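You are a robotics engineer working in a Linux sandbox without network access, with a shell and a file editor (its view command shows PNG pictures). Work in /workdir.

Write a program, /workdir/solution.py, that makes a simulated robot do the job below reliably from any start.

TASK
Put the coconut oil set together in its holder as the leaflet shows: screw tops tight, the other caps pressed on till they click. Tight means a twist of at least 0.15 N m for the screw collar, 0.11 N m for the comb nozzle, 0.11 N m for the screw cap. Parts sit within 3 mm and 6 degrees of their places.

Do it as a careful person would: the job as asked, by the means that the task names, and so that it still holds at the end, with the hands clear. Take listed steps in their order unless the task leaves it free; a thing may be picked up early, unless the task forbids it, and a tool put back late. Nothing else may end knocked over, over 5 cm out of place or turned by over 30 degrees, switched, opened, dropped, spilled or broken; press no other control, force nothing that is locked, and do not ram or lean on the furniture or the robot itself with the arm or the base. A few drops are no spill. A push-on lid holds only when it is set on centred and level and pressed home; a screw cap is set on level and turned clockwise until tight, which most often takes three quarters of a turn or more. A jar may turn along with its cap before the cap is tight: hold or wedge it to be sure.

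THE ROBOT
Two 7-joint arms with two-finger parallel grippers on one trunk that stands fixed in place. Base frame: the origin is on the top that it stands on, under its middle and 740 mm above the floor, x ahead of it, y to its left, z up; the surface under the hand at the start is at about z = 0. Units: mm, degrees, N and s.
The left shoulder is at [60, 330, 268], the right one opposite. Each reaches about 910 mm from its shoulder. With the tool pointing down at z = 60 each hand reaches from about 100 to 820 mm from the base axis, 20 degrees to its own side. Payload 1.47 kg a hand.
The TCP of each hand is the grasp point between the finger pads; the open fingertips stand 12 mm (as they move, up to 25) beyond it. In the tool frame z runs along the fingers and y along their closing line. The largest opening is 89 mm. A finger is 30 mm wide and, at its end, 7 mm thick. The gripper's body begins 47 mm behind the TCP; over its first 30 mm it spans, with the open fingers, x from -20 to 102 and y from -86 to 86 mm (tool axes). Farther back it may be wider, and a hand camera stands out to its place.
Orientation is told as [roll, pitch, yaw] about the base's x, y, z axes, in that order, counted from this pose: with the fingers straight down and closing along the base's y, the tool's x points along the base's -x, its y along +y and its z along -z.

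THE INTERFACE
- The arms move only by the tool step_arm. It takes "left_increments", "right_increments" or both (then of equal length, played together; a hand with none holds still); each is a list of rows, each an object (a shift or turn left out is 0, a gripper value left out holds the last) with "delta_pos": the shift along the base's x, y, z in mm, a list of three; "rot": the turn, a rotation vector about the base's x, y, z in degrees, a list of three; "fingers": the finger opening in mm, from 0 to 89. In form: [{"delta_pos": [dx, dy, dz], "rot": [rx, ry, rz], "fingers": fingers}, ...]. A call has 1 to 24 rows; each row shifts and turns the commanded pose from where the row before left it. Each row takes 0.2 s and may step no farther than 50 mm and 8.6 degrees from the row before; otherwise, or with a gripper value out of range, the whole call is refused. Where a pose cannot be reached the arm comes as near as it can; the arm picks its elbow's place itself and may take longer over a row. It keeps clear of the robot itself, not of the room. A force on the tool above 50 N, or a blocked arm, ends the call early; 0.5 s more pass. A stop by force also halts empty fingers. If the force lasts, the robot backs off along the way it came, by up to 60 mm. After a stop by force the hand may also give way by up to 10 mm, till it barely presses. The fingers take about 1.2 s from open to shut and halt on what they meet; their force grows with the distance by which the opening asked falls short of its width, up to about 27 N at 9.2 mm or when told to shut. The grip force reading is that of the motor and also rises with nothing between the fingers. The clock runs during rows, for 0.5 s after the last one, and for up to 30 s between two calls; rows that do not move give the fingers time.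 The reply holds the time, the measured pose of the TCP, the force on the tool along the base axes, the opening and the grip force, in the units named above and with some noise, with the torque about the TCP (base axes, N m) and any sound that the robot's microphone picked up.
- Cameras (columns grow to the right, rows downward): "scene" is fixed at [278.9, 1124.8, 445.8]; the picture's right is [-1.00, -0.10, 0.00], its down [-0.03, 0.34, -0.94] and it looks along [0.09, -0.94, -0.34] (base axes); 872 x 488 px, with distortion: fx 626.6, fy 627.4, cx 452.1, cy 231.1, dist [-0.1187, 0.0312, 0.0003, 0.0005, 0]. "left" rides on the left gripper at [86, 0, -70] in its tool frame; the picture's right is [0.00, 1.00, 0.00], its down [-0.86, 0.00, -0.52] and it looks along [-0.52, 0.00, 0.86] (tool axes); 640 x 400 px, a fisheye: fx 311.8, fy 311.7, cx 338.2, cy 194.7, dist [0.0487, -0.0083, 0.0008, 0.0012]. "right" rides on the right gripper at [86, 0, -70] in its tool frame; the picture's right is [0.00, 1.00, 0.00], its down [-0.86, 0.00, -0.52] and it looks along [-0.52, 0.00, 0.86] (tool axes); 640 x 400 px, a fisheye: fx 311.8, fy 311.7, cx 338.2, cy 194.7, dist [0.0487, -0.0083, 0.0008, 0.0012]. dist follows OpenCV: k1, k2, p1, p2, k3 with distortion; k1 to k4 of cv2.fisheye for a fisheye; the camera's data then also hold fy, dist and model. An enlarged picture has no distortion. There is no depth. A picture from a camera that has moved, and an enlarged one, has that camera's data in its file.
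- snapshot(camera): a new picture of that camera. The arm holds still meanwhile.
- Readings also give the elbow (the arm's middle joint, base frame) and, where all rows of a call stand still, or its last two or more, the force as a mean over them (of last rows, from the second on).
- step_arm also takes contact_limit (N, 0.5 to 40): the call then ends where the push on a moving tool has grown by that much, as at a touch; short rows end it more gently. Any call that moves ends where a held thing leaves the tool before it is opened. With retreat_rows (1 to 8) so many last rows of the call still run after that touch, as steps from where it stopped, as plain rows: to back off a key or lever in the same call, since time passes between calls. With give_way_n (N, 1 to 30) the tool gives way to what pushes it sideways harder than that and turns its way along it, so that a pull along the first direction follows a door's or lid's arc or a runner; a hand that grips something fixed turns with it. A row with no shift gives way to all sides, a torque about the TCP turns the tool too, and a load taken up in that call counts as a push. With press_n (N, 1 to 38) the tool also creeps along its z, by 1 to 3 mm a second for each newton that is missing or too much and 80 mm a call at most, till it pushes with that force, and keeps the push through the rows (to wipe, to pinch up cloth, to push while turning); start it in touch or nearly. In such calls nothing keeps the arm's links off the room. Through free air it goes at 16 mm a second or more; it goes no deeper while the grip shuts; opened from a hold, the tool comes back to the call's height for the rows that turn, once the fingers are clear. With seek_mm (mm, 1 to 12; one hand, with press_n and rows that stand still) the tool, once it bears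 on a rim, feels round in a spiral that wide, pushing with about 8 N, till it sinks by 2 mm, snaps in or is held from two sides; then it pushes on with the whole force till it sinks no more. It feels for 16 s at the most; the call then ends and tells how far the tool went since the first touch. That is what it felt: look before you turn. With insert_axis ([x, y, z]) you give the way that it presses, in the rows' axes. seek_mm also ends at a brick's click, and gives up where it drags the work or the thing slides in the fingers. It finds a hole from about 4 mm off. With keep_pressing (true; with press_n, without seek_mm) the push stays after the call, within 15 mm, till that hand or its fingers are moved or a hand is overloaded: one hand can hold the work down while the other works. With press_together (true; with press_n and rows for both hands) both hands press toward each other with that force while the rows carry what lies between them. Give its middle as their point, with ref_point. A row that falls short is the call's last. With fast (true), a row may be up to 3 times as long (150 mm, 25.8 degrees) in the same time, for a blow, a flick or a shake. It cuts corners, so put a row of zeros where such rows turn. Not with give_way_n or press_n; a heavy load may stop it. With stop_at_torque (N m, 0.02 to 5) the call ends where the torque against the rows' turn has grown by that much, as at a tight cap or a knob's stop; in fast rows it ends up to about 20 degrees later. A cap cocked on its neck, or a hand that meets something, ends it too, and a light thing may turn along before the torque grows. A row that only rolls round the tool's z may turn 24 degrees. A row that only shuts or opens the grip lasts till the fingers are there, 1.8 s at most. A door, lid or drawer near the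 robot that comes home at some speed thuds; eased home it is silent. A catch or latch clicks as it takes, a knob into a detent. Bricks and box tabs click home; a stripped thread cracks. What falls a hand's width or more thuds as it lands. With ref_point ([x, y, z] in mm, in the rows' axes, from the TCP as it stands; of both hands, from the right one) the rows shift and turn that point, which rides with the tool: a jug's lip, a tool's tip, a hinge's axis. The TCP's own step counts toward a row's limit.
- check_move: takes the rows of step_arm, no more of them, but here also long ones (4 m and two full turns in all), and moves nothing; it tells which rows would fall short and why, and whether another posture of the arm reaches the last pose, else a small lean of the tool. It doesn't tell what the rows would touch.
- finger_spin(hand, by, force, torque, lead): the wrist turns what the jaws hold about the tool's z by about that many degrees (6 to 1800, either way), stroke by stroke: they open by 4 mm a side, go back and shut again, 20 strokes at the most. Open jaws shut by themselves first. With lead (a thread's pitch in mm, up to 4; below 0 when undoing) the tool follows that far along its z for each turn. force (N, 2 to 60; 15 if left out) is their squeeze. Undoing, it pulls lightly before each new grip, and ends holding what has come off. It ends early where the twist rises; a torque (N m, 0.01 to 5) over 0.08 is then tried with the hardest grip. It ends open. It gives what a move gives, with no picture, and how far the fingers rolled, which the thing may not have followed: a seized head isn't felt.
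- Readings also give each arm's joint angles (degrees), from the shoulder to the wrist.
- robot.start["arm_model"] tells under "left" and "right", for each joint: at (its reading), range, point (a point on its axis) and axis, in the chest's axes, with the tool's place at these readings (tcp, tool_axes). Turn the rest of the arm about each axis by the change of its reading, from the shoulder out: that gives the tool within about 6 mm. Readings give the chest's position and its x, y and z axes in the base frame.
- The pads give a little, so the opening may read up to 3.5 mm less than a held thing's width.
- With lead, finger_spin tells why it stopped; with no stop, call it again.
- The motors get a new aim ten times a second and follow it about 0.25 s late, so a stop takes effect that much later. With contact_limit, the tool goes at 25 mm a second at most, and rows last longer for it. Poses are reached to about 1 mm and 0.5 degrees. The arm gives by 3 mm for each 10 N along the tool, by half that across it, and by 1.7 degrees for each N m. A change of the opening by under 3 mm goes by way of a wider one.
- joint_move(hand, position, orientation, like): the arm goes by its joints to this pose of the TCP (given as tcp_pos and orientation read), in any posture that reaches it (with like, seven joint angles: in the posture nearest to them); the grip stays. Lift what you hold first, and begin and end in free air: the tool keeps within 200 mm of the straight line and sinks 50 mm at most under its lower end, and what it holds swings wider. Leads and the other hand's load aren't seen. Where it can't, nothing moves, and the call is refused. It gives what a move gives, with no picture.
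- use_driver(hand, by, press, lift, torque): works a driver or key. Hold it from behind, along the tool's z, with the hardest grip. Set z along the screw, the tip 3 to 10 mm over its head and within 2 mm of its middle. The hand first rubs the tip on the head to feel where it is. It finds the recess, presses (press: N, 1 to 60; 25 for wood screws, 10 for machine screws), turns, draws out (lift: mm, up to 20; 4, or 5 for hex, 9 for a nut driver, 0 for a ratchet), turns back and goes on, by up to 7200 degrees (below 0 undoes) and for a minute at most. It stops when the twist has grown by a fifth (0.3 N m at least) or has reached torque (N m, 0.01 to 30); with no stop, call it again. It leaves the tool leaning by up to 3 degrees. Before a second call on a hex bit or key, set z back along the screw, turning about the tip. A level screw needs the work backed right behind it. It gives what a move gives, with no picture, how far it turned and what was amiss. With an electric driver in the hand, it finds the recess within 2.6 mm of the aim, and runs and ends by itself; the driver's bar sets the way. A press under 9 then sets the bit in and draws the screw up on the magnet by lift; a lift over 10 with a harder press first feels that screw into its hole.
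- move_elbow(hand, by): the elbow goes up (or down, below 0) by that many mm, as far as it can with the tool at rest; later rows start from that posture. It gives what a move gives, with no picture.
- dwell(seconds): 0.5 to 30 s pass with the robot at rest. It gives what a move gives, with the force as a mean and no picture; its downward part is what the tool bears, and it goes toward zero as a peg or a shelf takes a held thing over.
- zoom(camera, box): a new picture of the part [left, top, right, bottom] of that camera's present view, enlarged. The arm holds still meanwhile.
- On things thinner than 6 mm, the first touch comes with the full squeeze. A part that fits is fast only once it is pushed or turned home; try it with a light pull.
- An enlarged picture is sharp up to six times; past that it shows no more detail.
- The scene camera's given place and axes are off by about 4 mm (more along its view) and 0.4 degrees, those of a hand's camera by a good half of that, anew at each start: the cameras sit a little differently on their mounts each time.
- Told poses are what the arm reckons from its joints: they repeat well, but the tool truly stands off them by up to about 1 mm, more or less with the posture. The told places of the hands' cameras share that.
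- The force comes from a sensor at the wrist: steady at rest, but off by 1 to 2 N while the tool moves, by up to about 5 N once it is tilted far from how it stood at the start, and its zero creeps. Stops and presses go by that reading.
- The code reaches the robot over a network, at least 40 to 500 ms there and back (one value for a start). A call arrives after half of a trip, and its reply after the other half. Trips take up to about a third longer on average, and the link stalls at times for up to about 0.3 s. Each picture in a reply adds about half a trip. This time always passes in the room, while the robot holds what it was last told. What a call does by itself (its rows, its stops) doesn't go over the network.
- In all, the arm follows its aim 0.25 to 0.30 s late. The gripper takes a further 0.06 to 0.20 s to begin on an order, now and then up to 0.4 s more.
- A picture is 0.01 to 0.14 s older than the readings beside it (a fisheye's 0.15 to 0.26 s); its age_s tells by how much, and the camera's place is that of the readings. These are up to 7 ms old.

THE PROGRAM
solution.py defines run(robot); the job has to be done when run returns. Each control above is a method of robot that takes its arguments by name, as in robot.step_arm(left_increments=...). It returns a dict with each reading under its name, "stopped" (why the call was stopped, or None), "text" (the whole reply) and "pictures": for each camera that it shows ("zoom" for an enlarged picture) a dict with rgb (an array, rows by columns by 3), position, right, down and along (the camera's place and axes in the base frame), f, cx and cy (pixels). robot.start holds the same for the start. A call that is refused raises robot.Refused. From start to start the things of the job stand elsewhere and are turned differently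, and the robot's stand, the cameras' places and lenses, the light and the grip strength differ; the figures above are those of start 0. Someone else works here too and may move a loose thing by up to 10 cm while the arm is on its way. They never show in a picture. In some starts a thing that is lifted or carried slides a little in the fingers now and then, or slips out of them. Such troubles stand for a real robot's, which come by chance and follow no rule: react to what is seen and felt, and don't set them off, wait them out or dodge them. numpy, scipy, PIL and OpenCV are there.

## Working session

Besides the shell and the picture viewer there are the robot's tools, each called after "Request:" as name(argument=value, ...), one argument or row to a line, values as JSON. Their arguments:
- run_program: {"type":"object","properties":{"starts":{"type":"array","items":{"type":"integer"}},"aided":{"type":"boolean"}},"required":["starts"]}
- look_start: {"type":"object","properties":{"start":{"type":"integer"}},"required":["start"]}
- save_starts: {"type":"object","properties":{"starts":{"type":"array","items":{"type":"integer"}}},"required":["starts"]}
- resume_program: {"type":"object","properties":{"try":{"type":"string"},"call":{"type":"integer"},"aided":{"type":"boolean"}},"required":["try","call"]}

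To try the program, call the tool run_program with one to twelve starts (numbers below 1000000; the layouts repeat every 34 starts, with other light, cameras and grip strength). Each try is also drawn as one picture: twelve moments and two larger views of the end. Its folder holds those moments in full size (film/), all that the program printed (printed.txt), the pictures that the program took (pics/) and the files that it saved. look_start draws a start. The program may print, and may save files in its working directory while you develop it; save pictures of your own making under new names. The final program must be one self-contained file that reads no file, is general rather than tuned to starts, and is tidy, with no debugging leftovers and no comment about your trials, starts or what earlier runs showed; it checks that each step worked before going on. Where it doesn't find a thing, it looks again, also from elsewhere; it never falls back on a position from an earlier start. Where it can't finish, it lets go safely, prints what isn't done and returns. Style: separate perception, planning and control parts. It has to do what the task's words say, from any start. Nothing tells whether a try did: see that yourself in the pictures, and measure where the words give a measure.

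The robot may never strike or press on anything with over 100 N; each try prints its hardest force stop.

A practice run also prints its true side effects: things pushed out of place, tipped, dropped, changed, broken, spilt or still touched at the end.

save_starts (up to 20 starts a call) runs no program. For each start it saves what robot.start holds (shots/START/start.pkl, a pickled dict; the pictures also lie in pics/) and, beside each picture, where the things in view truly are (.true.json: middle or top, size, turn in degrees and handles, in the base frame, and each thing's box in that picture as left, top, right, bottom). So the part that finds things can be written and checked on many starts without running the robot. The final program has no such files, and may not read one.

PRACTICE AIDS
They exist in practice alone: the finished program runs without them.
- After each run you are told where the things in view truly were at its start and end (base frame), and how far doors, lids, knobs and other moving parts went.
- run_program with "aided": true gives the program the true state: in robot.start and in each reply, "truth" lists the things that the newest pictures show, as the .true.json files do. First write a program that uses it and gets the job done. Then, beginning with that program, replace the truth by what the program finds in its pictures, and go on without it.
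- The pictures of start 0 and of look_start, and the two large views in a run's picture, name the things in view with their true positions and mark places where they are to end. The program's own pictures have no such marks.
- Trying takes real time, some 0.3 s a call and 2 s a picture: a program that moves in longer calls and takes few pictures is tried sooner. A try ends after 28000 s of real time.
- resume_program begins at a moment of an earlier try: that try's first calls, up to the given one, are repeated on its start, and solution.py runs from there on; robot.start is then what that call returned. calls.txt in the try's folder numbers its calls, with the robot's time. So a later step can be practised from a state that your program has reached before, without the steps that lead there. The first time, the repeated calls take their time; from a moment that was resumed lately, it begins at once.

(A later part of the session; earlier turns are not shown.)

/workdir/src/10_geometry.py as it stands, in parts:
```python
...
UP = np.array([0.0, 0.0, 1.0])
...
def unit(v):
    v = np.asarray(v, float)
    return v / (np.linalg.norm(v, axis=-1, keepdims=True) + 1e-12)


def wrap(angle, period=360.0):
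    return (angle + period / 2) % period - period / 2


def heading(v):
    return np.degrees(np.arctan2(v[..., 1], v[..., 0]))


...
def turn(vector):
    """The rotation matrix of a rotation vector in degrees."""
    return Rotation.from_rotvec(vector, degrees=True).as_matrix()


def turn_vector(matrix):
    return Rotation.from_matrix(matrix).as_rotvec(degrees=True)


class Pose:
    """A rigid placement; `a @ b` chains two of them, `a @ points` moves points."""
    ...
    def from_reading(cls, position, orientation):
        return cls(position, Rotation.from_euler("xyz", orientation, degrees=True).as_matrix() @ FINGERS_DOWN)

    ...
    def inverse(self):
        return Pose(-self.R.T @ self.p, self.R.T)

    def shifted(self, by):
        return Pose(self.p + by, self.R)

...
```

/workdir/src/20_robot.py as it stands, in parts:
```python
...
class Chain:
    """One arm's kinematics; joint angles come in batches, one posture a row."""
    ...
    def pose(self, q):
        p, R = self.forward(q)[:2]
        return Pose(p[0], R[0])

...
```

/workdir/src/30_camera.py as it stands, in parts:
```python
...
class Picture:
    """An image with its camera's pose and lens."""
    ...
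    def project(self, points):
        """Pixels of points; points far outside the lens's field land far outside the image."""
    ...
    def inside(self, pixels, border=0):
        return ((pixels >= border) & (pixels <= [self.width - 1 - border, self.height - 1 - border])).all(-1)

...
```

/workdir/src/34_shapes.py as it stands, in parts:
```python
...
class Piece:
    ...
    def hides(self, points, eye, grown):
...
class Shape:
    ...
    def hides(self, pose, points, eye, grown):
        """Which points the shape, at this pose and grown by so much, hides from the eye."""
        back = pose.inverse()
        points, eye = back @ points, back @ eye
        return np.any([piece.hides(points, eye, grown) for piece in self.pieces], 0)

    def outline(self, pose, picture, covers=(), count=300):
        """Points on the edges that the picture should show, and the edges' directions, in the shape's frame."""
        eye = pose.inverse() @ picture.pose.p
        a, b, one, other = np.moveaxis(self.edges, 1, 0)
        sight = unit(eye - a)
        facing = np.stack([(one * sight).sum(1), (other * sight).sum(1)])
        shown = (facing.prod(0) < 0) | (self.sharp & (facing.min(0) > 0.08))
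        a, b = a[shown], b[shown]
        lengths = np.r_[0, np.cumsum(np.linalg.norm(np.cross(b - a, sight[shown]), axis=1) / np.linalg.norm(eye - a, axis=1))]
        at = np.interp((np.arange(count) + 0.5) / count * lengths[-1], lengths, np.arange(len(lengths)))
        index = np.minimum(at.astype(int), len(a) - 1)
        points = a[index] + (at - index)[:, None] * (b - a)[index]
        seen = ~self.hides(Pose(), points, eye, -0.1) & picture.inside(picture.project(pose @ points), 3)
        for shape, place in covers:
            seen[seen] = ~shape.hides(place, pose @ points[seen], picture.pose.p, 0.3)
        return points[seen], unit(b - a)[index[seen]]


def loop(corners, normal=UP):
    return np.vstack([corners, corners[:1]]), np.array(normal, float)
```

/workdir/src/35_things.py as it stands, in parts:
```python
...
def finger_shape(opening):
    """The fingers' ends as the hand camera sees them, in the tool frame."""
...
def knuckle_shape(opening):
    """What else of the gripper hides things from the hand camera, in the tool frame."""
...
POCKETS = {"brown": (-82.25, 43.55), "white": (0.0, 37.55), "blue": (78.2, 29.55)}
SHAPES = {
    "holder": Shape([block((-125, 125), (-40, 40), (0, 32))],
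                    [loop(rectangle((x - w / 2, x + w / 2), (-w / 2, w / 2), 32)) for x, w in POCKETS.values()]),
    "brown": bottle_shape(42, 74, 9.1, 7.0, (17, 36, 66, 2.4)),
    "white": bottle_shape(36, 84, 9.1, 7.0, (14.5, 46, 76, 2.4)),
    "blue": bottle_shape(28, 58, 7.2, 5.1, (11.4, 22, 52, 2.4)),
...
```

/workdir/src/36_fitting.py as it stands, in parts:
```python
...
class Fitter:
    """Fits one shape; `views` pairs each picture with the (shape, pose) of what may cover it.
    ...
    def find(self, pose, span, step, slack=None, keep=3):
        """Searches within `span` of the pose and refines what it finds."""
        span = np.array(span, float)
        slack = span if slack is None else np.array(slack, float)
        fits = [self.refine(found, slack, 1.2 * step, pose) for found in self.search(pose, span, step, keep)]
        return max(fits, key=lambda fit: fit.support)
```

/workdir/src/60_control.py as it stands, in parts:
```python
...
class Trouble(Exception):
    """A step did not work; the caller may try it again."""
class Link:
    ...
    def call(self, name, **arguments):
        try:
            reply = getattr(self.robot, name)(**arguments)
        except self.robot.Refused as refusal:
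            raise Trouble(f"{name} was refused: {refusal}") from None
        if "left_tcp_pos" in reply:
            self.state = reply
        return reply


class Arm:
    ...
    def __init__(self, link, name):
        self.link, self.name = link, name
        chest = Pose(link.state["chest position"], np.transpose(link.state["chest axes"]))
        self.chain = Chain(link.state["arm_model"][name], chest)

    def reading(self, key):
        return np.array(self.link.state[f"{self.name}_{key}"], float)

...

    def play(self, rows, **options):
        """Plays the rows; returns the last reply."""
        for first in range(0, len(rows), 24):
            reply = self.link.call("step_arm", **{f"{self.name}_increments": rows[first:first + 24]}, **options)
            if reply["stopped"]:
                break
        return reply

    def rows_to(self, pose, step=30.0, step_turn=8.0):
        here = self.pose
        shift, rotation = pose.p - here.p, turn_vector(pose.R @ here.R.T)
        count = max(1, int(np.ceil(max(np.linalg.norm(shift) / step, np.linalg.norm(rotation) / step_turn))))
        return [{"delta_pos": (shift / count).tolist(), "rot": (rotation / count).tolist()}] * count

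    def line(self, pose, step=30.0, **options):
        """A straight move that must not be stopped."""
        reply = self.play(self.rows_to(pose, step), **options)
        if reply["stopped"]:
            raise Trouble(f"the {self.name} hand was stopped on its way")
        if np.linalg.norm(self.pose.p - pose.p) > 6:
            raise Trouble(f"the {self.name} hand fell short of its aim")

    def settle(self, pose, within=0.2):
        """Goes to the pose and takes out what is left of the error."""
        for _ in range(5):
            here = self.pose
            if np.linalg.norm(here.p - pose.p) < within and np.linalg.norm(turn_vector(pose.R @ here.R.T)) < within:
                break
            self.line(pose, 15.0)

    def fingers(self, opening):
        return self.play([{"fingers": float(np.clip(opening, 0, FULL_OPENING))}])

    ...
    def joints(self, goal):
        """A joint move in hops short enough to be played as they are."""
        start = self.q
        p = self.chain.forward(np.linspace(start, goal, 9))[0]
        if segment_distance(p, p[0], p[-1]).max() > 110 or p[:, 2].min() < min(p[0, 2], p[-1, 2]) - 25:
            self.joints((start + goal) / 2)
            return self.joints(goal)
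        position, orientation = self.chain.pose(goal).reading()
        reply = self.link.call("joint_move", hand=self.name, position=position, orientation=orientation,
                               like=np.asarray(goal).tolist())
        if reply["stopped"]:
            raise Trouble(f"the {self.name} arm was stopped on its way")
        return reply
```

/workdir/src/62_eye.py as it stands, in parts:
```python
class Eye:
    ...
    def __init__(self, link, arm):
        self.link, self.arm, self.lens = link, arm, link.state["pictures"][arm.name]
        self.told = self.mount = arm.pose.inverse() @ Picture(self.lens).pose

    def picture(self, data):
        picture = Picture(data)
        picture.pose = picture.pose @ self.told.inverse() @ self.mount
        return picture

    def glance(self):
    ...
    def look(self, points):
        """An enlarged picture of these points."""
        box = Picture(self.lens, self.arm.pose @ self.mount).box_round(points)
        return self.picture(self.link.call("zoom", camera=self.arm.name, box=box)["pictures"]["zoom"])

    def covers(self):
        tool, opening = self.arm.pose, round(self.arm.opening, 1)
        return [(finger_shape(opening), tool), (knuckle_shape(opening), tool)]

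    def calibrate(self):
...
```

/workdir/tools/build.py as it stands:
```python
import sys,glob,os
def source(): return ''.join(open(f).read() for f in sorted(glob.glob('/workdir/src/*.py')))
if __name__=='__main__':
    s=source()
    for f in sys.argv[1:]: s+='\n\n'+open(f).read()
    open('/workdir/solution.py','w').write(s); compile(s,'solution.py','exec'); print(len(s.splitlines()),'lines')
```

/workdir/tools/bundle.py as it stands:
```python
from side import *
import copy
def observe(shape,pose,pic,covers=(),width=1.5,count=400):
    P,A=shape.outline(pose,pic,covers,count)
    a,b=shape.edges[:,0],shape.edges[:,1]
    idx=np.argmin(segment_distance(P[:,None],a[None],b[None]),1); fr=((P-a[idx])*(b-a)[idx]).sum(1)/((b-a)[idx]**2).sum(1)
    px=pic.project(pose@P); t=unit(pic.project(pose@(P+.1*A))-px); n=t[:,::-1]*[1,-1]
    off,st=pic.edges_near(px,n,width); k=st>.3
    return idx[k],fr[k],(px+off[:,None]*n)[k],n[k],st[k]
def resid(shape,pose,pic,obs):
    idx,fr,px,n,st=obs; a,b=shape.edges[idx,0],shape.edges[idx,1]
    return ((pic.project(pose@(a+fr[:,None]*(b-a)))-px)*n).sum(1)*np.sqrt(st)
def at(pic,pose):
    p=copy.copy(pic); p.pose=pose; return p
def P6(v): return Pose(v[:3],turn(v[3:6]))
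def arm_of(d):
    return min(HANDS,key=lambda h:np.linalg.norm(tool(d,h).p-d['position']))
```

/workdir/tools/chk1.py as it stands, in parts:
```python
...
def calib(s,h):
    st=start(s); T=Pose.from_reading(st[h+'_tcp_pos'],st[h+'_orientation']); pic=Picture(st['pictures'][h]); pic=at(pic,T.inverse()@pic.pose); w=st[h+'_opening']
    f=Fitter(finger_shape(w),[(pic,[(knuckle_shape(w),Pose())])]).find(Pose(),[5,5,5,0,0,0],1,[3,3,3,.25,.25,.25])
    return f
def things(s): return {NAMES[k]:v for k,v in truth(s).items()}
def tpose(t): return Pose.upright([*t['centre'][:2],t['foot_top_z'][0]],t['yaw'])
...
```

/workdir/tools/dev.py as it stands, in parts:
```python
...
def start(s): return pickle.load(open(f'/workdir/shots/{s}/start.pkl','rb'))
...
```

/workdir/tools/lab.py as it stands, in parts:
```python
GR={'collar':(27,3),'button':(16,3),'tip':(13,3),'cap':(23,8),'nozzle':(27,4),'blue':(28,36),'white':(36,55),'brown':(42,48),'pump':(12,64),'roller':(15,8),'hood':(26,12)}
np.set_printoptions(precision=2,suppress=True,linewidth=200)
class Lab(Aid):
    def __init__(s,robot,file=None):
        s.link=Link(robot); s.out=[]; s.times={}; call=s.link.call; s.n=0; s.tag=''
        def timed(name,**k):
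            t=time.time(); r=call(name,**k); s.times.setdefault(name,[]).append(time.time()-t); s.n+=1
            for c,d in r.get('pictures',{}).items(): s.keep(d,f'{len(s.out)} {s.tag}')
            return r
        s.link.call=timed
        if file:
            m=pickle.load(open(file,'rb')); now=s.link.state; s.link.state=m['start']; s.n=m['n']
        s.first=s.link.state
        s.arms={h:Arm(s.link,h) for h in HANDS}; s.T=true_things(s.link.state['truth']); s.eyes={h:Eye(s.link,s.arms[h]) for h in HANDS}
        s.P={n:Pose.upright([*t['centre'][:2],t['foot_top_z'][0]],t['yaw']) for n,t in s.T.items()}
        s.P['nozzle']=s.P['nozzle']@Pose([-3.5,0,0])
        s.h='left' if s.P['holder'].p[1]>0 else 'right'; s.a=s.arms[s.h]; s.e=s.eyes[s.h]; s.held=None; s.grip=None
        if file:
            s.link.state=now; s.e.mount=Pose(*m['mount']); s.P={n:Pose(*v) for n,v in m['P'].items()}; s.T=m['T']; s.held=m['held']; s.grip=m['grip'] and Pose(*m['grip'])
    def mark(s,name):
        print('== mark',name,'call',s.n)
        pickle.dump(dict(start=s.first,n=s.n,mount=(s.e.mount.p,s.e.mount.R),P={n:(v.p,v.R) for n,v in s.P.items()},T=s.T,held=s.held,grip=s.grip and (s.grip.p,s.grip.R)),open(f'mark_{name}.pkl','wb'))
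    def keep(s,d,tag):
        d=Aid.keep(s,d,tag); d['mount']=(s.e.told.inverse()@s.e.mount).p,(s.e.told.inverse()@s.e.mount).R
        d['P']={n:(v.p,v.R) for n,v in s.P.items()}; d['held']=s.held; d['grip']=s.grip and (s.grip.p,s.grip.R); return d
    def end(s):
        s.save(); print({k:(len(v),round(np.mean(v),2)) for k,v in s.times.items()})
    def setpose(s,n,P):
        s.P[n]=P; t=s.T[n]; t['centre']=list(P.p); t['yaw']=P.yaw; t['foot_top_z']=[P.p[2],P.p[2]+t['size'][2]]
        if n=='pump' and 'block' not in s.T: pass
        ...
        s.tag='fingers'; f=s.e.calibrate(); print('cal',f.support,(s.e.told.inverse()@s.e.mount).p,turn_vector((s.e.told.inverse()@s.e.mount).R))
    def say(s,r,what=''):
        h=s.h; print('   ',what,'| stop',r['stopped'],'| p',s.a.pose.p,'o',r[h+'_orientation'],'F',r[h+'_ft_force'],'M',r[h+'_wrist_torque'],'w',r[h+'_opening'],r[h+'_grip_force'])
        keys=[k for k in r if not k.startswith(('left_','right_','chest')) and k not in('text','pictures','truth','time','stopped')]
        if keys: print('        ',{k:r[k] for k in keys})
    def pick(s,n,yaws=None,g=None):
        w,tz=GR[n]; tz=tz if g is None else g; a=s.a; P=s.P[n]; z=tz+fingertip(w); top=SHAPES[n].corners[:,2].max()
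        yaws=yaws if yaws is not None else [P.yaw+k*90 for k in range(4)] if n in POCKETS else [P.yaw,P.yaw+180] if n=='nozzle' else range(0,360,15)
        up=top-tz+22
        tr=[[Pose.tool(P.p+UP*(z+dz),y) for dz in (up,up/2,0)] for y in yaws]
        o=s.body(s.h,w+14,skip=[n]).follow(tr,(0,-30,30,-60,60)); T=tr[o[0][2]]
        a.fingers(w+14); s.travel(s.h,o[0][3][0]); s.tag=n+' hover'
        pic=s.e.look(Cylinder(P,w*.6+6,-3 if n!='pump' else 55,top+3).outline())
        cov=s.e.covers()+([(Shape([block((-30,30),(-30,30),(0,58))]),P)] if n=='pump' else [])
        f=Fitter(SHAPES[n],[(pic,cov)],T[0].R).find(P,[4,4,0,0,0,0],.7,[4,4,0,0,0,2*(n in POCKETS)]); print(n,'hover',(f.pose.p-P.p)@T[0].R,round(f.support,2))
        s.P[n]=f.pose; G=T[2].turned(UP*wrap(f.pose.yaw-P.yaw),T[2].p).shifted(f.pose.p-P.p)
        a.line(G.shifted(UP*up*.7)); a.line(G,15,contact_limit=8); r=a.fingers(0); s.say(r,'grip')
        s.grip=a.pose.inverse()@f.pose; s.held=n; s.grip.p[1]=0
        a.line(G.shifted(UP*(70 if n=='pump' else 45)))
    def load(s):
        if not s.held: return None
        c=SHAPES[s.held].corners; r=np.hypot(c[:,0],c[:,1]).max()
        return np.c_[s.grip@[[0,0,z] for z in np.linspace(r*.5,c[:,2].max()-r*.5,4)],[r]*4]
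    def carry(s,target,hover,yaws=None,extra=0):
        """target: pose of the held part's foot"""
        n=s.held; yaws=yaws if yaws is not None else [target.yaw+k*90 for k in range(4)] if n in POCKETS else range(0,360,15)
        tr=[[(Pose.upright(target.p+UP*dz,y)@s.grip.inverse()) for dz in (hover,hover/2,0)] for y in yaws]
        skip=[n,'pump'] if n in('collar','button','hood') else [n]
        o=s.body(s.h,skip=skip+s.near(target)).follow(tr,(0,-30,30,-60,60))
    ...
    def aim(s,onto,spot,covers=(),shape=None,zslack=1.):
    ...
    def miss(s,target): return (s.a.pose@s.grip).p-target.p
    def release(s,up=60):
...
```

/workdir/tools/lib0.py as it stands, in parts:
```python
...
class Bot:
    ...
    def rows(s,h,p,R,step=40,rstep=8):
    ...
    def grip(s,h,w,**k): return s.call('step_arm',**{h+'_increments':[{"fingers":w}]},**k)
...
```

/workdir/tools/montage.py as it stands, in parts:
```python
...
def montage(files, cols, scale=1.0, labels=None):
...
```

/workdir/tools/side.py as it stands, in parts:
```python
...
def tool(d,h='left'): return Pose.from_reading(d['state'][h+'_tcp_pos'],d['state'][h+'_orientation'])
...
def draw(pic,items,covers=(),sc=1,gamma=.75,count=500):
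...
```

View /workdir/view/m1.png

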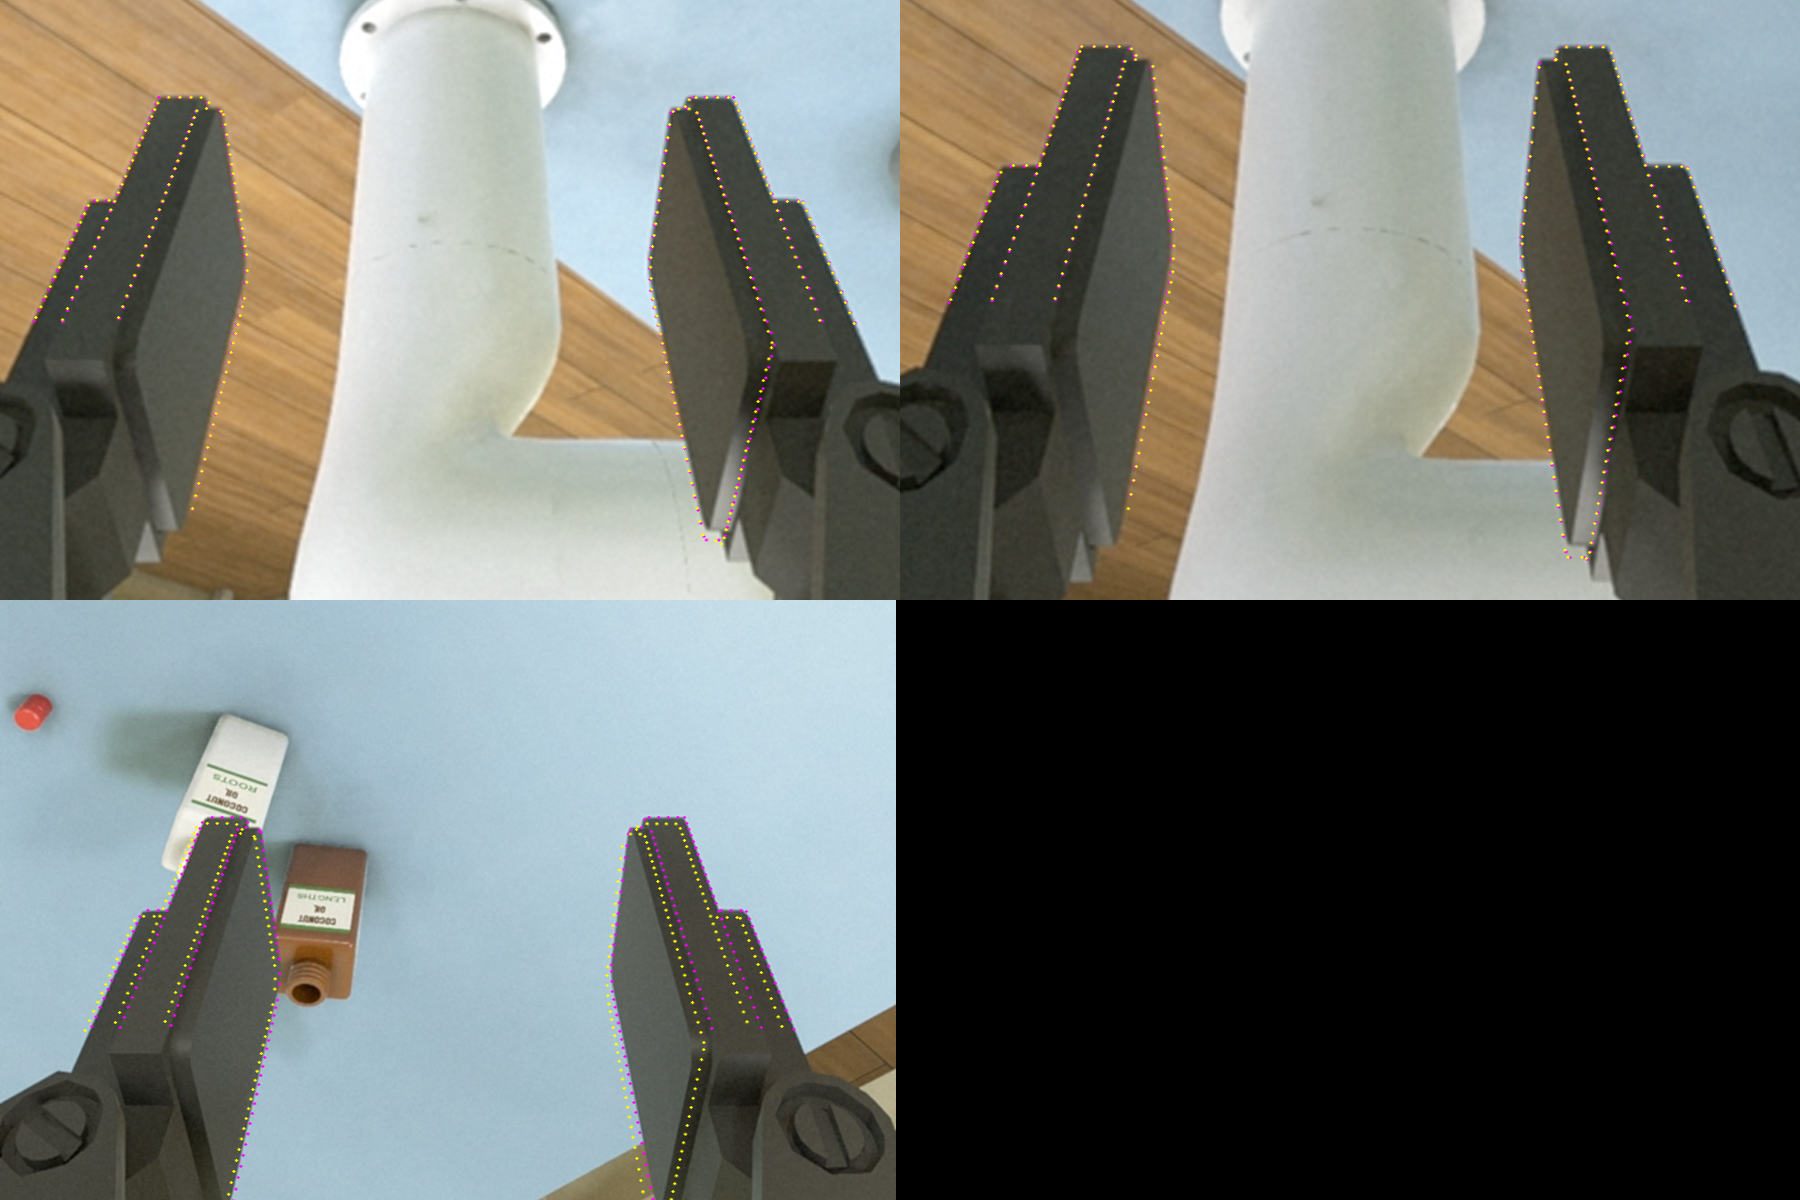

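```bash
cd /workdir && cat > /tmp/t.py <<'E'
import sys; sys.path.insert(0,'tools')
from chk1 import *
for s,runs in ((0,('014_start0','015_start0')),(14,('015_start14',))):
  st=start(s); h='left' if s==0 else 'right'; T=Pose.from_reading(st[h+'_tcp_pos'],st[h+'_orientation']); m0=T.inverse()@Picture(st['pictures'][h]).pose; print('start',m0.p)
  for run in runs:
    for tag,d in load(run).items():
        T=tool(d,h); m=T.inverse()@Picture(d).pose
        print(f'{tag:22s}',m.p,T.R@(m.p-[86,0,-70]),turn_vector(m.R@m0.R.T),T.p,round(T.yaw),d['state'][h+'_joint angles'])
E
python3 /tmp/t.py; cat shots/0/pics/000_left.json; cat runs/015_start0/pics/*zoom.json | head -c 900
```

```text
start [ 86.2   0.4 -69.5]
holder 110 -135        [ 85.45   0.71 -69.5 ] [-0.17  0.88 -0.5 ] [-0.01  0.05 -0.02] [349.9 352.6 109.7] -131 [-2.9, -24.7, -1.7, 162.1, -1.2, 42.4, -134.1]
holder 110 -45         [ 85.03  -0.04 -69.35] [-0.71  0.67 -0.65] [-0.04 -0.11  0.06] [349.7 352.7 109.6] -41 [-4.0, -24.6, -0.4, 162.0, -0.6, 42.6, -44.8]
holder wide 110 -45    [ 85.03  -0.04 -69.35] [-0.71  0.67 -0.65] [-0.04 -0.11  0.06] [349.7 352.7 109.6] -41 [-4.0, -24.6, -0.4, 162.0, -0.6, 42.6, -44.8]
holder 110 45          [ 85.98  -0.76 -69.5 ] [-0.59  0.48 -0.5 ] [ 0.02 -0.04 -0.03] [349.3 352.8 109.6] 49 [-5.7, -24.6, 1.4, 162.0, 0.7, 42.6, 44.3]
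holder 110 135         [ 86.41   0.15 -69.25] [-0.21  0.38 -0.75] [ 0.02 -0.05  0.  ] [349.6 352.8 109.6] 139 [-6.5, -24.6, 2.3, 162.1, 1.2, 42.5, 133.9]
fingers 89             [ 85.6   -0.45 -69.42] [-0.53  0.41 -0.5 ] [ 0.01 -0.11  0.02] [350.3 352.9 329.8] 5 [-4.2, -27.8, -0.2, 124.9, 0.0, 92.9, 0.2]
fingers 55             [ 85.59  -0.45 -69.52] [-0.53  0.41 -0.4 ] [ 0.01 -0.11  0.02] [350.3 352.9 329.8] 5 [-4.2, -27.8, -0.2, 124.9, 0.0, 92.9, 0.2]
fingers 41             [ 85.59  -0.45 -69.52] [-0.53  0.41 -0.4 ] [ 0.01 -0.11  0.02] [350.3 352.9 329.8] 5 [-4.2, -27.8, -0.2, 124.9, 0.0, 92.9, 0.2]
fingers 27             [ 85.59  -0.45 -69.52] [-0.53  0.41 -0.4 ] [ 0.01 -0.11  0.02] [350.3 352.9 329.8] 5 [-4.2, -27.8, -0.2, 124.9, 0.0, 92.9, 0.2]
fingers 14             [ 85.6   -0.45 -69.42] [-0.53  0.41 -0.5 ] [ 0.01 -0.11  0.02] [350.3 352.9 329.8] 5 [-4.2, -27.8, -0.2, 124.9, 0.0, 92.9, 0.2]
0 fingers              [ 86.2   0.4 -69.5] [-0.2  0.4 -0.5] [-0.  0. -0.] [390.4 505.9 306.6] 180 [-60.0, -23.2, 26.5, 124.1, 10.4, 77.1, 142.3]
1 brown hover          [ 85.01  -0.96 -70.09] [-0.85  1.09  0.1 ] [-0.09 -0.08 -0.08] [632.6 435.7 133.2] -8 [-10.2, 26.8, -0.3, 96.9, -0.1, 56.5, -18.4]
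2 brown aim            [ 85.41  -0.82 -69.25] [-0.74  0.68 -0.75] [-0.   -0.17 -0.01] [332.9 433.  128.5] 12 [-20.4, -27.5, -0.2, 160.6, -0.4, 46.6, -8.4]
3 white hover          [ 85.12  -0.3  -69.5 ] [-0.69  0.63 -0.5 ] [-0.1  -0.09  0.02] [548.3 401.1 144.3] -24 [-10.5, 10.0, 2.4, 119.2, -0.7, 50.7, -31.5]
4 white aim            [ 85.62  -1.55 -69.87] [-0.68  1.44 -0.15] [-0.02 -0.11  0.02] [350.2 353.8 137.2] 11 [-4.8, -28.8, -0.1, 159.9, 0.4, 48.6, 6.1]
5 blue hover           [ 85.38  -0.45 -69.95] [-0.77 -0.02 -0.05] [-0.08 -0.    0.07] [715.3 381.5 118.5] 38 [-4.2, 43.4, -0.5, 72.4, 0.4, 64.2, 33.3]
6 blue aim             [ 85.04  -0.34 -68.75] [ 0.14  1.   -1.25] [-0.04 -0.04  0.09] [364.3 278.2 118.2] -79 [9.4, -21.6, 0.2, 158.0, 0.3, 43.8, -69.2]
start [ 85.48   0.7  -69.75]
0 fingers              [ 85.48   0.7  -69.75] [ 0.52  0.7  -0.25] [-0.  0. -0.] [ 395.7 -504.   292.4] 180 [-62.6, -22.9, 29.7, 125.7, 11.6, 74.8, 142.0]
1 brown hover          [ 86.22  -0.3  -69.15] [-0.3   0.22 -0.85] [ 0.05 -0.05 -0.01] [ 492.2 -254.6  133.8] 90 [-9.2, 1.7, 19.1, 131.8, -0.6, 46.6, -79.9]
2 brown aim            [ 85.15  -0.1  -69.66] [-0.17  0.84 -0.35] [ 0.06 -0.05  0.01] [ 345.5 -524.1  129.1] -72 [-35.5, -15.6, 1.4, 150.9, 0.4, 44.4, 37.2]
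3 white hover          [ 86.02  -0.3  -69.5 ] [-0.25  0.16 -0.5 ] [ 0.04 -0.03  0.01] [301.6 -42.7 144.1] 60 [48.5, -11.2, 1.6, 143.8, 0.0, 47.4, -10.1]
4 white aim            [ 85.8  -0.8 -69.6] [-0.43  0.7  -0.4 ] [-0.02 -0.01 -0.02] [ 322.2 -446.   137.7] 18 [-22.8, -30.2, -1.2, 160.7, -0.5, 49.1, -41.4]
5 blue hover           [ 86.52   0.24 -69.7 ] [ 0.25  0.52 -0.3 ] [-0.01  0.03 -0.01] [280.3  35.7 118.4] 89 [52.6, 1.2, 6.3, 135.2, -0.2, 43.5, -29.9]
6 blue aim             [ 84.91  -0.11 -69.35] [-0.23  1.08 -0.65] [ 0.01 -0.13 -0.03] [ 297.2 -370.3  117.1] -72 [-9.5, -39.5, 0.0, 170.0, -0.1, 49.6, 62.8]
{"position": [304.2, 506.3, 376.2], "right": [0.0, 1.0, -0.0004], "down": [0.8563, 0.0003, 0.5165], "along": [0.5165, -0.0004, -0.8563], "f": 311.8, "cx": 338.2, "cy": 194.7, "fy": 311.7, "dist": [0.0487, -0.0083, 0.0008, 0.0012], "model": "fisheye", "age_s": 0.211}{"position": [304.2, 506.3, 376.1], "right": [-0.0001, 1.0, -0.0004], "down": [0.8563, 0.0003, 0.5165], "along": [0.5165, -0.0004, -0.8563], "f": 624.5, "cx": 324.3, "cy": 155.4, "age_s": 0.19}{"position": [717.1, 424.4, 203.0], "right": [-0.1394, -0.9903, -0.0024], "down": [-0.8456, 0.1179, 0.5206], "along": [-0.5153, 0.0746, -0.8538], "f": 1146.0, "cx": 332.4, "cy": 334.7, "age_s": 0.208}{"position": [416.0, 451.1, 198.2], "right": [0.2065, -0.9785, -0.0039], "down": [-0.8385, -0.179, 0.5146], "along": [-0.5042, -0.103, -0.8574], "f": 769.3, "cx": 345.8, "cy": 204.7, "age_s": 0.187}{"position": [626.2, 366.8, 213.8], "right": [-0.4038, -0.9148, -0.0021], "down": [-0.783, 0.3445, 0.5178], "along": [-0.4729, 0.2108, -0.8555], "f": 1209.9, "cx": 326.8, "cy": 356.0, "age_s": 0.205}{"position": [433.4, 372.5, 207.5], "right": [0.1955, -0.9807, 0.0069], "down": [-0.8421, -0.1643, 0.5137], "a
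```

```bash
cd /workdir && python3 - <<'E'
s=open('src/34_shapes.py').read()
old=s[s.index("        a, b = a[shown], b[shown]"):s.index("def loop")]
new='''        a, b = a[shown], b[shown]
        lengths = np.r_[0, np.cumsum(np.linalg.norm(np.cross(b - a, sight[shown]), axis=1) / np.linalg.norm(eye - a, axis=1))]
        at = np.interp((np.arange(8 * count) + 0.5) / (8 * count) * lengths[-1], lengths, np.arange(len(lengths)))
        index = np.minimum(at.astype(int), len(a) - 1)
        points = a[index] + (at - index)[:, None] * (b - a)[index]
        seen = np.flatnonzero(picture.inside(picture.project(pose @ points), 3))
        seen = seen[::max(1, len(seen) // count)]
        seen = seen[~self.hides(Pose(), points[seen], eye, -0.1)]
        for shape, place in covers:
            seen = seen[~shape.hides(place, pose @ points[seen], picture.pose.p, 0.3)]
        return points[seen], unit(b - a)[index[seen]]


'''
open('src/34_shapes.py','w').write(s.replace(old,new))
E
cat > /tmp/t.py <<'E'
import sys; sys.path.insert(0,'tools')
from chk1 import *
st=start(0); T=Pose.from_reading(st['left_tcp_pos'],st['left_orientation']); NOM=Pose([86,0,-70],(T.inverse()@Picture(st['pictures']['left']).pose).R); print(NOM.R.round(4))
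c,s_=.8563,.5165; NOM.R=np.array([[0,1,0],[-c,0,-s_],[-s_,0,c]]).T/np.hypot(c,s_); NOM.R[1,0]=1
def cal(d,h):
    pic=at(Picture(d),NOM); w=d['state'][h+'_opening']
    return Fitter(finger_shape(w),[(pic,[(knuckle_shape(w),Pose())])]).find(Pose(),(6,6,6,0,0,0),.8,(4,4,4,.15,.15,.15)).pose.inverse()@NOM
for s,runs in ((0,('014_start0','015_start0')),(9,('014_start9',)),(12,('014_start12',)),(20,('014_start20',)),(14,('015_start14',))):
  TT=things(s); h='left' if s in(0,9) else 'right'
  for run in runs:
    D=load(run); M=cal(D.get('fingers 55') or D['0 fingers'],h); print(run,'mount',M.p)
    for tag,d in D.items():
        if 'fingers' in tag or 'wide' in tag: continue
        n=tag.split()[1] if 'hover' in tag else 'holder'; P=tpose(TT[n]); T=tool(d,h); pic=Picture(d); w=d['state'][h+'_opening']; out=[]
        for U in (pic.pose@NOM.inverse(),T):
            cov=[(finger_shape(w),U),(knuckle_shape(w),U)]+([(SHAPES[d['held']],U@Pose(*d['grip']))] if d.get('held') else [])
            f=Fitter(SHAPES[n],[(at(pic,U@M),cov)]).find(P,[4,4,0,0,0,0],1,[4,4,2,0,0,2]); out+=[f.pose.p-P.p]
        print(f'  {tag:18s} by camera',out[0],' by tcp',out[1],round(f.support,2),round(T.yaw))
E
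python3 /tmp/t.py
```

```text
[[ 0.   -0.86 -0.52]
 [ 1.    0.   -0.  ]
 [ 0.   -0.52  0.86]]
014_start0 mount [ 87.38   1.29 -73.1 ]
  holder 110 -135    by camera [ 0.55  1.23 -0.86]  by tcp [ 0.8   0.47 -0.28] 0.89 -131
  holder 110 -45     by camera [-0.71  1.06 -0.55]  by tcp [ 0.19  0.15 -0.1 ] 0.93 -41
  holder 110 45      by camera [-0.49  0.14 -0.57]  by tcp [ 0.2  -0.33 -0.16] 0.92 49
  holder 110 135     by camera [ 0.62  0.12 -0.74]  by tcp [ 0.83 -0.07 -0.08] 0.93 139
015_start0 mount [ 87.54   1.41 -73.48]
  1 brown hover      by camera [-2.16  0.96 -1.39]  by tcp [-1.06  0.12 -1.55] 0.61 -8
  2 brown aim        by camera [-0.6   0.42  0.36]  by tcp [ 0.66 -0.2   0.82] 0.94 12
  3 white hover      by camera [-1.34  0.72 -0.28]  by tcp [-0.36  0.13  0.16] 0.7 -24
  4 white aim        by camera [-0.65  1.22  0.33]  by tcp [ 0.33 -0.26  0.18] 0.75 11
  5 blue hover       by camera [-1.53 -0.32 -0.7 ]  by tcp [-0.77 -0.28 -0.68] 0.58 38
  6 blue aim         by camera [ 0.41  1.55 -0.77]  by tcp [0.09 0.41 0.39] 0.7 -79
014_start9 mount [ 84.08   0.87 -70.12]
  holder 110 -135    by camera [-0.69  0.51 -0.49]  by tcp [-0.57  0.15  0.07] 0.8 -138
  holder 110 -45     by camera [-1.63  0.27 -0.05]  by tcp [-0.78  0.25  0.22] 0.92 -48
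  holder 110 45      by camera [-1.56 -0.2  -0.16]  by tcp [-0.93  0.25  0.1 ] 0.82 42
  holder 110 135     by camera [-0.74 -0.19  0.01]  by tcp [-0.8   0.29  0.18] 0.95 132
014_start12 mount [ 86.76  -0.94 -67.57]
  holder 110 -135    by camera [0.19 0.31 0.58]  by tcp [0.17 0.55 0.71] 0.93 142
  holder 110 -45     by camera [-0.15  0.53  0.16]  by tcp [0.06 0.39 0.47] 0.88 52
  holder 110 45      by camera [-0.22  1.26  0.54]  by tcp [0.47 0.5  0.96] 0.92 -38
  holder 110 135     by camera [0.39 1.23 0.42]  by tcp [0.2  0.42 0.63] 0.78 -128
014_start20 mount [ 86.75   0.8  -69.35]
  holder 110 -135    by camera [ 1.14 -0.29 -0.72]  by tcp [ 0.18 -0.15 -0.62] 0.87 175
  holder 110 -45     by camera [ 0.29 -0.73 -0.58]  by tcp [-0.26 -0.37 -0.35] 0.93 85
  holder 110 45      by camera [-0.46 -0.2  -0.58]  by tcp [-0.41 -0.23 -0.49] 0.87 -5
  holder 110 135     by camera [ 0.3   0.43 -0.5 ]  by tcp [-0.06 -0.1  -0.23] 0.95 -95
015_start14 mount [ 85.63   0.21 -73.21]
  1 brown hover      by camera [ 0.38  0.34 -0.57]  by tcp [0.79 0.21 0.21] 0.6 90
  2 brown aim        by camera [0.48 0.36 0.8 ]  by tcp [ 0.43 -0.63  0.9 ] 0.94 -72
  3 white hover      by camera [ 0.17 -0.13  0.21]  by tcp [ 0.56 -0.33  0.65] 0.67 60
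  4 white aim        by camera [ 0.26  0.23 -0.08]  by tcp [ 0.7  -0.39  0.3 ] 0.83 18
  5 blue hover       by camera [ 0.07 -0.06 -0.51]  by tcp [-0.18 -1.4  -0.96] 0.51 89
  6 blue aim         by camera [ 0.55  0.82 -0.1 ]  by tcp [ 0.87 -0.55  0.36] 0.97 -72
```

```bash
cd /workdir
python3 - <<'E'
s=open('src/62_eye.py').read()
s=s.replace('''        self.told = self.mount = arm.pose.inverse() @ Picture(self.lens).pose

    def picture(self, data):
        picture = Picture(data)
        picture.pose = picture.pose @ self.told.inverse() @ self.mount
        return picture
''','''        self.told = self.mount = arm.pose.inverse() @ Picture(self.lens).pose

    def picture(self, data):
        return Picture(data, self.arm.pose @ self.mount)
''')
open('src/62_eye.py','w').write(s)
s=open('src/60_control.py').read()
a=s.index('    def play('); b=s.index('    def fingers(')
s=s[:a]+'''    def play(self, rows, **options):
        """Plays the rows; returns the last reply."""
        for first in range(0, len(rows), 24):
            reply = self.link.call("step_arm", **{f"{self.name}_increments": rows[first:first + 24]}, **options)
            for row in rows[first:first + 24]:
                self.aim = Pose(self.aim.p + row.get("delta_pos", 0), turn(row.get("rot", (0, 0, 0))) @ self.aim.R)
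            if reply["stopped"] or options.keys() & {"press_n", "give_way_n", "ref_point"}:
                self.aim = self.pose
            if reply["stopped"]:
                break
        return reply

    def rows_to(self, pose, step=30.0, step_turn=8.0):
        if np.linalg.norm(self.aim.p - self.pose.p) > 2.5:
            self.aim = self.pose
        shift, rotation = pose.p - self.aim.p, turn_vector(pose.R @ self.aim.R.T)
        count = max(1, int(np.ceil(max(np.linalg.norm(shift) / step, np.linalg.norm(rotation) / step_turn))))
        return [{"delta_pos": (shift / count).tolist(), "rot": (rotation / count).tolist()}] * count

    def line(self, pose, step=30.0, **options):
        """A straight move that must not be stopped."""
        reply = self.play(self.rows_to(pose, step), **options)
        if reply["stopped"]:
            raise Trouble(f"the {self.name} hand was stopped on its way")
        if np.linalg.norm(self.pose.p - pose.p) > 6:
            raise Trouble(f"the {self.name} hand fell short of its aim")

'''+s[b:]
s=s.replace('''        self.chain = Chain(link.state["arm_model"][name], chest)
''','''        self.chain = Chain(link.state["arm_model"][name], chest)
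        self.aim = self.pose
''')
s=s.replace('''                               like=np.asarray(goal).tolist())
''','''                               like=np.asarray(goal).tolist())
        self.aim = self.pose if reply["stopped"] else Pose.from_reading(position, orientation)
''')
open('src/60_control.py','w').write(s)
s=open('tools/lab.py').read()
s=s.replace("s.link.state=now; s.e.mount","s.link.state=now; [setattr(x,'aim',x.pose) for x in s.arms.values()]; s.e.mount")
s=s.replace("d['mount']=(s.e.told.inverse()@s.e.mount).p,(s.e.told.inverse()@s.e.mount).R","d['mount']=s.e.mount.p,s.e.mount.R")
a=s.index("    def say("); b=s.index("    def pick(")
s=s[:a]+'''    def say(s,r,what='',ref=None):
        h=s.h; extra={k:r[k] for k in r if not k.startswith(('left_','right_','chest','stopped','left joints','right joints')) and k not in('text','pictures','truth','time')}
        print(f'  {s.n} {what}:','p' if ref is None else 'miss',s.a.pose.p if ref is None else s.miss(ref),'o',r[h+'_orientation'],'F',r.get(h+'_mean force',r[h+'_ft_force']),'M',r[h+'_wrist_torque'],'w',r[h+'_opening'],r[h+'_grip_force'],extra or '',(r['stopped'] or '')[11:90])
'''+s[b:]
s=s.replace("np.set_printoptions","_log=open('log.txt','w',buffering=1); _print=print\ndef print(*a): _print(*a,file=_log)\nimport traceback\nnp.set_printoptions",1)
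s+='''    def check(s,n,P,covers=(),span=3):
        s.tag=n+' check'; sh=SHAPES[n]; c=P@sh.corners; pic=s.e.look(np.vstack([c+9,c-9-UP*10]))
        f=Fitter(sh,[(pic,s.e.covers()+list(covers))],s.a.pose.R).find(P,[span,span,0,0,0,0],.6,[3,3,3,2,2,0]); print(n,'check',f.pose.p,(f.pose.p-P.p)@s.a.pose.R,turn_vector(f.pose.R@P.R.T),round(f.support,2)); return f.pose
    def down(s,tgt,depth,lim=3,side=(0,0)):
        a=s.a; G=Pose(tgt.p+[*side,0],turn(UP*(a.pose@s.grip).yaw))@s.grip.inverse()
        a.line(G.shifted(UP*4),12); print(' miss',s.miss(tgt))
        r=a.play(a.rows_to(G.shifted(-UP*depth),2),contact_limit=lim); s.say(r,'down',tgt); return r
    def presses(s,tgt,forces,**k):
        for f in forces:
            r=s.a.play([{}]*3,press_n=f,**k); s.say(r,f'press {f}',tgt)
'''
open('tools/lab.py','w').write(s)
E
cat > tools/exp.py <<'E'
def top(L,n): return L.P[n]@Pose([0,0,SHAPES[n].corners[:,2].max()])
def hcov(L): return [(SHAPES['holder'],L.P['holder'])]
def run(robot):
    L=Lab(robot,'/workdir/runs/015_start0/mark_blue.pkl'); a=L.a
    try:
        L.tag='fingers'; L.e.mount=L.e.told; f=L.e.calibrate(); print(L.e.mount.p)
        for n in POCKETS: L.setpose(n,Pose(L.P[n].p*[1,1,0]+UP*8,L.P[n].R))
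        L.T['block']=None; del L.T['block']
        L.pick('pump'); L.carry(top(L,'brown'),14)
        L.aim('brown',top(L,'brown').p,hcov(L)); tgt=top(L,'brown')
        L.down(tgt,62); L.presses(tgt,(5,10)); L.release(30)
        L.P['pump']=L.check('pump',tgt.shifted(-UP*58),[(SHAPES['brown'],L.P['brown'])]); L.mark('pump')
        L.pick('roller',g=7.5); L.carry(top(L,'blue'),25)
        L.aim('blue',top(L,'blue').p,hcov(L)); tgt=top(L,'blue')
        L.down(tgt,9); L.presses(tgt,(5,10,15,20,28)); L.release(30)
        L.P['roller']=L.check('roller',tgt.shifted(-UP*6),[(SHAPES['blue'],L.P['blue'])]); L.mark('roller')
        L.pick('cap'); az=heading(L.P['blue'].p-a.chain.shoulder); L.carry(top(L,'blue'),35,[az+120-(a.pose@L.grip.inverse()).yaw*0+wrap((a.pose@L.grip).yaw-a.pose.yaw)])
        L.aim('blue',top(L,'blue').p,hcov(L)+[(SHAPES['roller'],L.P['roller'])]); tgt=top(L,'blue')
        a.line(a.aim.shifted(-UP*15)); L.down(tgt,16); L.presses(tgt,(5,10,5)); L.mark('capon')
        for k in range(8):
            r=a.play([{'rot':[0,0,-8]}]*4,press_n=5,stop_at_torque=.06); L.say(r,f'turn {k}',tgt)
            if r['stopped']: break
        L.mark('turned')
    except Exception: print(traceback.format_exc())
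    finally: L.end()
E
python3 tools/build.py tools/aid.py tools/lab.py tools/exp.py
```

```text
1095 lines
```

Request:
resume_program(
  try="runs/015_start0",
  call=80,
)

```text
start 0: the program ran to its end; ended at 175 s after 39 calls; force stops 0; side effects: none; picture: runs/016_start0/film.png
truly, at the start (base frame, mm): marble bottle holder middle [350.0, 353.0, 16.0], turned -78.0 degrees; brown square bottle middle [632.0, 436.0, 44.0], turned -8.0 degrees; white square bottle middle [549.0, 400.0, 49.0], turned -24.0 degrees; blue square bottle middle [715.0, 381.0, 36.0], turned -52.0 degrees; pump middle [231.0, 40.0, 50.0], turned -135.0 degrees; screw collar middle [479.0, 229.0, 10.0], turned 60.0 degrees; pump button middle [82.0, -117.0, 8.0], turned -97.0 degrees; pump hood middle [174.0, -106.0, 17.0], turned -167.0 degrees; comb nozzle middle [239.0, 120.0, 36.0], turned -149.0 degrees; tip cap middle [523.0, 298.0, 8.0], turned 78.0 degrees; roller ball insert middle [456.0, 84.0, 10.0], turned -85.0 degrees; screw cap middle [328.0, 186.0, 15.0], turned 116.0 degrees; leaflet middle [528.0, -46.0, 133.0], turned -132.0 degrees
truly, at the end (base frame, mm): marble bottle holder middle [350.0, 353.0, 16.0], turned -78.0 degrees; brown square bottle middle [335.0, 434.0, 52.0], turned 11.0 degrees; white square bottle middle [351.0, 353.0, 57.0], turned 11.0 degrees; blue square bottle middle [366.0, 276.0, 44.0], turned -168.0 degrees; pump middle [336.0, 434.0, 80.0], turned -60.0 degrees; screw collar middle [479.0, 229.0, 10.0], turned 60.0 degrees; pump button middle [82.0, -117.0, 8.0], turned -97.0 degrees; pump hood middle [174.0, -106.0, 17.0], turned -167.0 degrees; comb nozzle middle [239.0, 120.0, 36.0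], turned -149.0 degrees; tip cap middle [523.0, 298.0, 8.0], turned 78.0 degrees; roller ball insert middle [372.0, 276.0, 90.0], turned -106.0 degrees; screw cap middle [328.0, 186.0, 15.0], turned 116.0 degrees; leaflet middle [528.0, -46.0, 133.0], turned -132.0 degrees
```

```bash
cd /workdir; cat runs/016_start0/log.txt | cut -c1-260
```

```text
[ 87.24   1.38 -73.05]
pump hover [-0.11  0.36  0.  ] 0.6
  89 grip: p [231.   39.8  97.1] o [0.1, -0.3, 120.1] F [-0.08, -0.3, 0.07] M [0.03, -0.03, 0.0] w 12.4 26.6  
pump in hand [ 0.65 -0.04 -0.42] [-0.08  1.   -0.  ] 0.46 167
brown target [0.2  1.01 2.28] -0.45 0.61 289
 miss [0.26 0.26 4.4 ]
  96 down: miss [ -0.04   0.36 -55.  ] o [-0.2, -1.1, -164.7] F [0.2, -0.3, 0.5] M [0.03, 0.03, 0.01] w 12.4 27.2  row 8 (left hand): the force on the tool changed by as much as was asked; the c
  97 press 5: miss [  1.7    0.79 -55.2 ] o [-0.1, -0.9, -164.8] F [-1.23, -0.83, 4.82] M [0.0, -0.01, 0.0] w 12.4 27.1  
  98 press 10: miss [  2.6    1.19 -55.2 ] o [-0.1, -0.9, -164.8] F [-2.53, -1.7, 9.83] M [-0.05, 0.07, 0.0] w 12.4 27.0  
pump check [333.32 433.51  36.66] [ 0.15 -0.22 -0.94] [-0.42  1.    0.01] 0.48
== mark pump call 101
roller hover [-0.64 -0.54  0.  ] 0.71
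  107 grip: p [455.3  84.6  32.3] o [-0.2, -0.1, -165.1] F [-0.09, -0.32, -0.01] M [0.06, -0.01, 0.0] w 14.5 26.9  
roller in hand [-0.49  0.07  0.88] [-0.27  0.57  0.  ] 0.62 169
blue target [ 0.14  0.88 -1.27] -0.32 0.71 274
 miss [0.26 0.19 4.76]
  112 down: miss [ 0.66  0.09 -1.94] o [-0.6, -0.5, 174.9] F [0.0, -0.4, 0.2] M [0.07, 0.04, 0.0] w 14.5 26.7  row 6 (left hand): the force on the tool changed by as much as was asked; the c
  113 press 5: miss [ 1.48 -0.22 -2.14] o [-0.6, -0.3, 174.9] F [-0.43, 0.04, 4.71] M [0.04, 0.03, 0.01] w 14.5 27.2  
  114 press 10: miss [ 1.82 -0.47 -2.24] o [-0.5, -0.4, 174.8] F [-1.44, -0.25, 9.17] M [0.08, 0.07, 0.01] w 14.5 27.1  
  115 press 15: miss [ 2.67 -0.33 -2.24] o [-0.4, -0.3, 174.8] F [-2.78, -0.31, 14.42] M [0.04, 0.05, 0.0] w 14.5 26.9  
  116 press 20: miss [ 3.68 -0.74 -2.35] o [-0.4, -0.1, 174.8] F [-3.31, -0.18, 18.65] M [0.07, 0.06, 0.0] w 14.5 26.9  
  117 press 28: miss [ 5.4  -0.55 -7.65] o [-0.4, 0.1, 174.8] F [-2.07, 0.09, 20.67] M [0.04, 0.05, 0.01] w 14.5 26.5  
Traceback (most recent call last):
  File "solution.py", line 1085, in run
    L.down(tgt,9); L.presses(tgt,(5,10,15,20,28)); L.release(30)
                                                   ~~~~~~~~~^^^^
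  File "solution.py", line 1058, in release
    n=s.held; s.setpose(n,Pose.upright((s.a.pose@s.grip).p,(s.a.pose@s.grip).yaw)); s.a.fingers(GR[n][0]+12); s.held=None; s.a.line(s.a.pose.shifted(UP*up))
                                                                                                                           ~~~~~~~~^^^^^^^^^^^^^^^^^^^^^^^^^
  File "solution.py", line 876, in line
    raise Trouble(f"the {self.name} hand fell short of its aim")
<run_path>.Trouble: the left hand fell short of its aim

{'step_arm': (27, np.float64(1.39)), 'dwell': (1, np.float64(0.6)), 'zoom': (6, np.float64(1.07)), 'joint_move': (5, np.float64(1.67))}
```

```bash
cd /workdir && cat >> tools/chk1.py <<'E'
def lab(d):
    h=arm_of(d); T=tool(d,h); pic=Picture(d,T@Pose(*d['mount'])); w=d['state'][h+'_opening']
    return T,pic,[(finger_shape(w),T),(knuckle_shape(w),T)],{n:Pose(*v) for n,v in d['P'].items()}
E
cat > /tmp/t.py <<'E'
import sys; sys.path.insert(0,'tools')
from chk1 import *
D=load('016_start0'); ims=[]
for tag,onto in (('2 pump aim','brown'),('5 roller aim','blue')):
    d=D[tag]; T,pic,cov,P=lab(d); n=d['held']; H=T@Pose(*d['grip'])
    f=Fitter(SHAPES[n],[(pic,cov)],T.R).find(H,[3,1,0,0,0,0],.6,[3,1,1,1,2,0])
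    g=Fitter(SHAPES[onto],[(pic,cov+[(SHAPES[n],f.pose),(SHAPES['holder'],P['holder'])])],T.R).find(P[onto],[3,3,0,0,0,0],.6,[3,3,0,0,0,1]); print(g.pose.p,g.support,pic.focus)
    im=draw(pic,[(SHAPES[n],f.pose),(SHAPES[onto],g.pose)],cov,1.5,count=300); ims.append(im)
cv2.imwrite('view/m1.png',montage(ims,2))
E
python3 /tmp/t.py
```

```text
[334.02 433.31   8.  ] 0.45798838988512053 [1200.7 1200.7]
[366.37 276.77   8.  ] 0.5811034719388316 [1693.3 1693.3]
```

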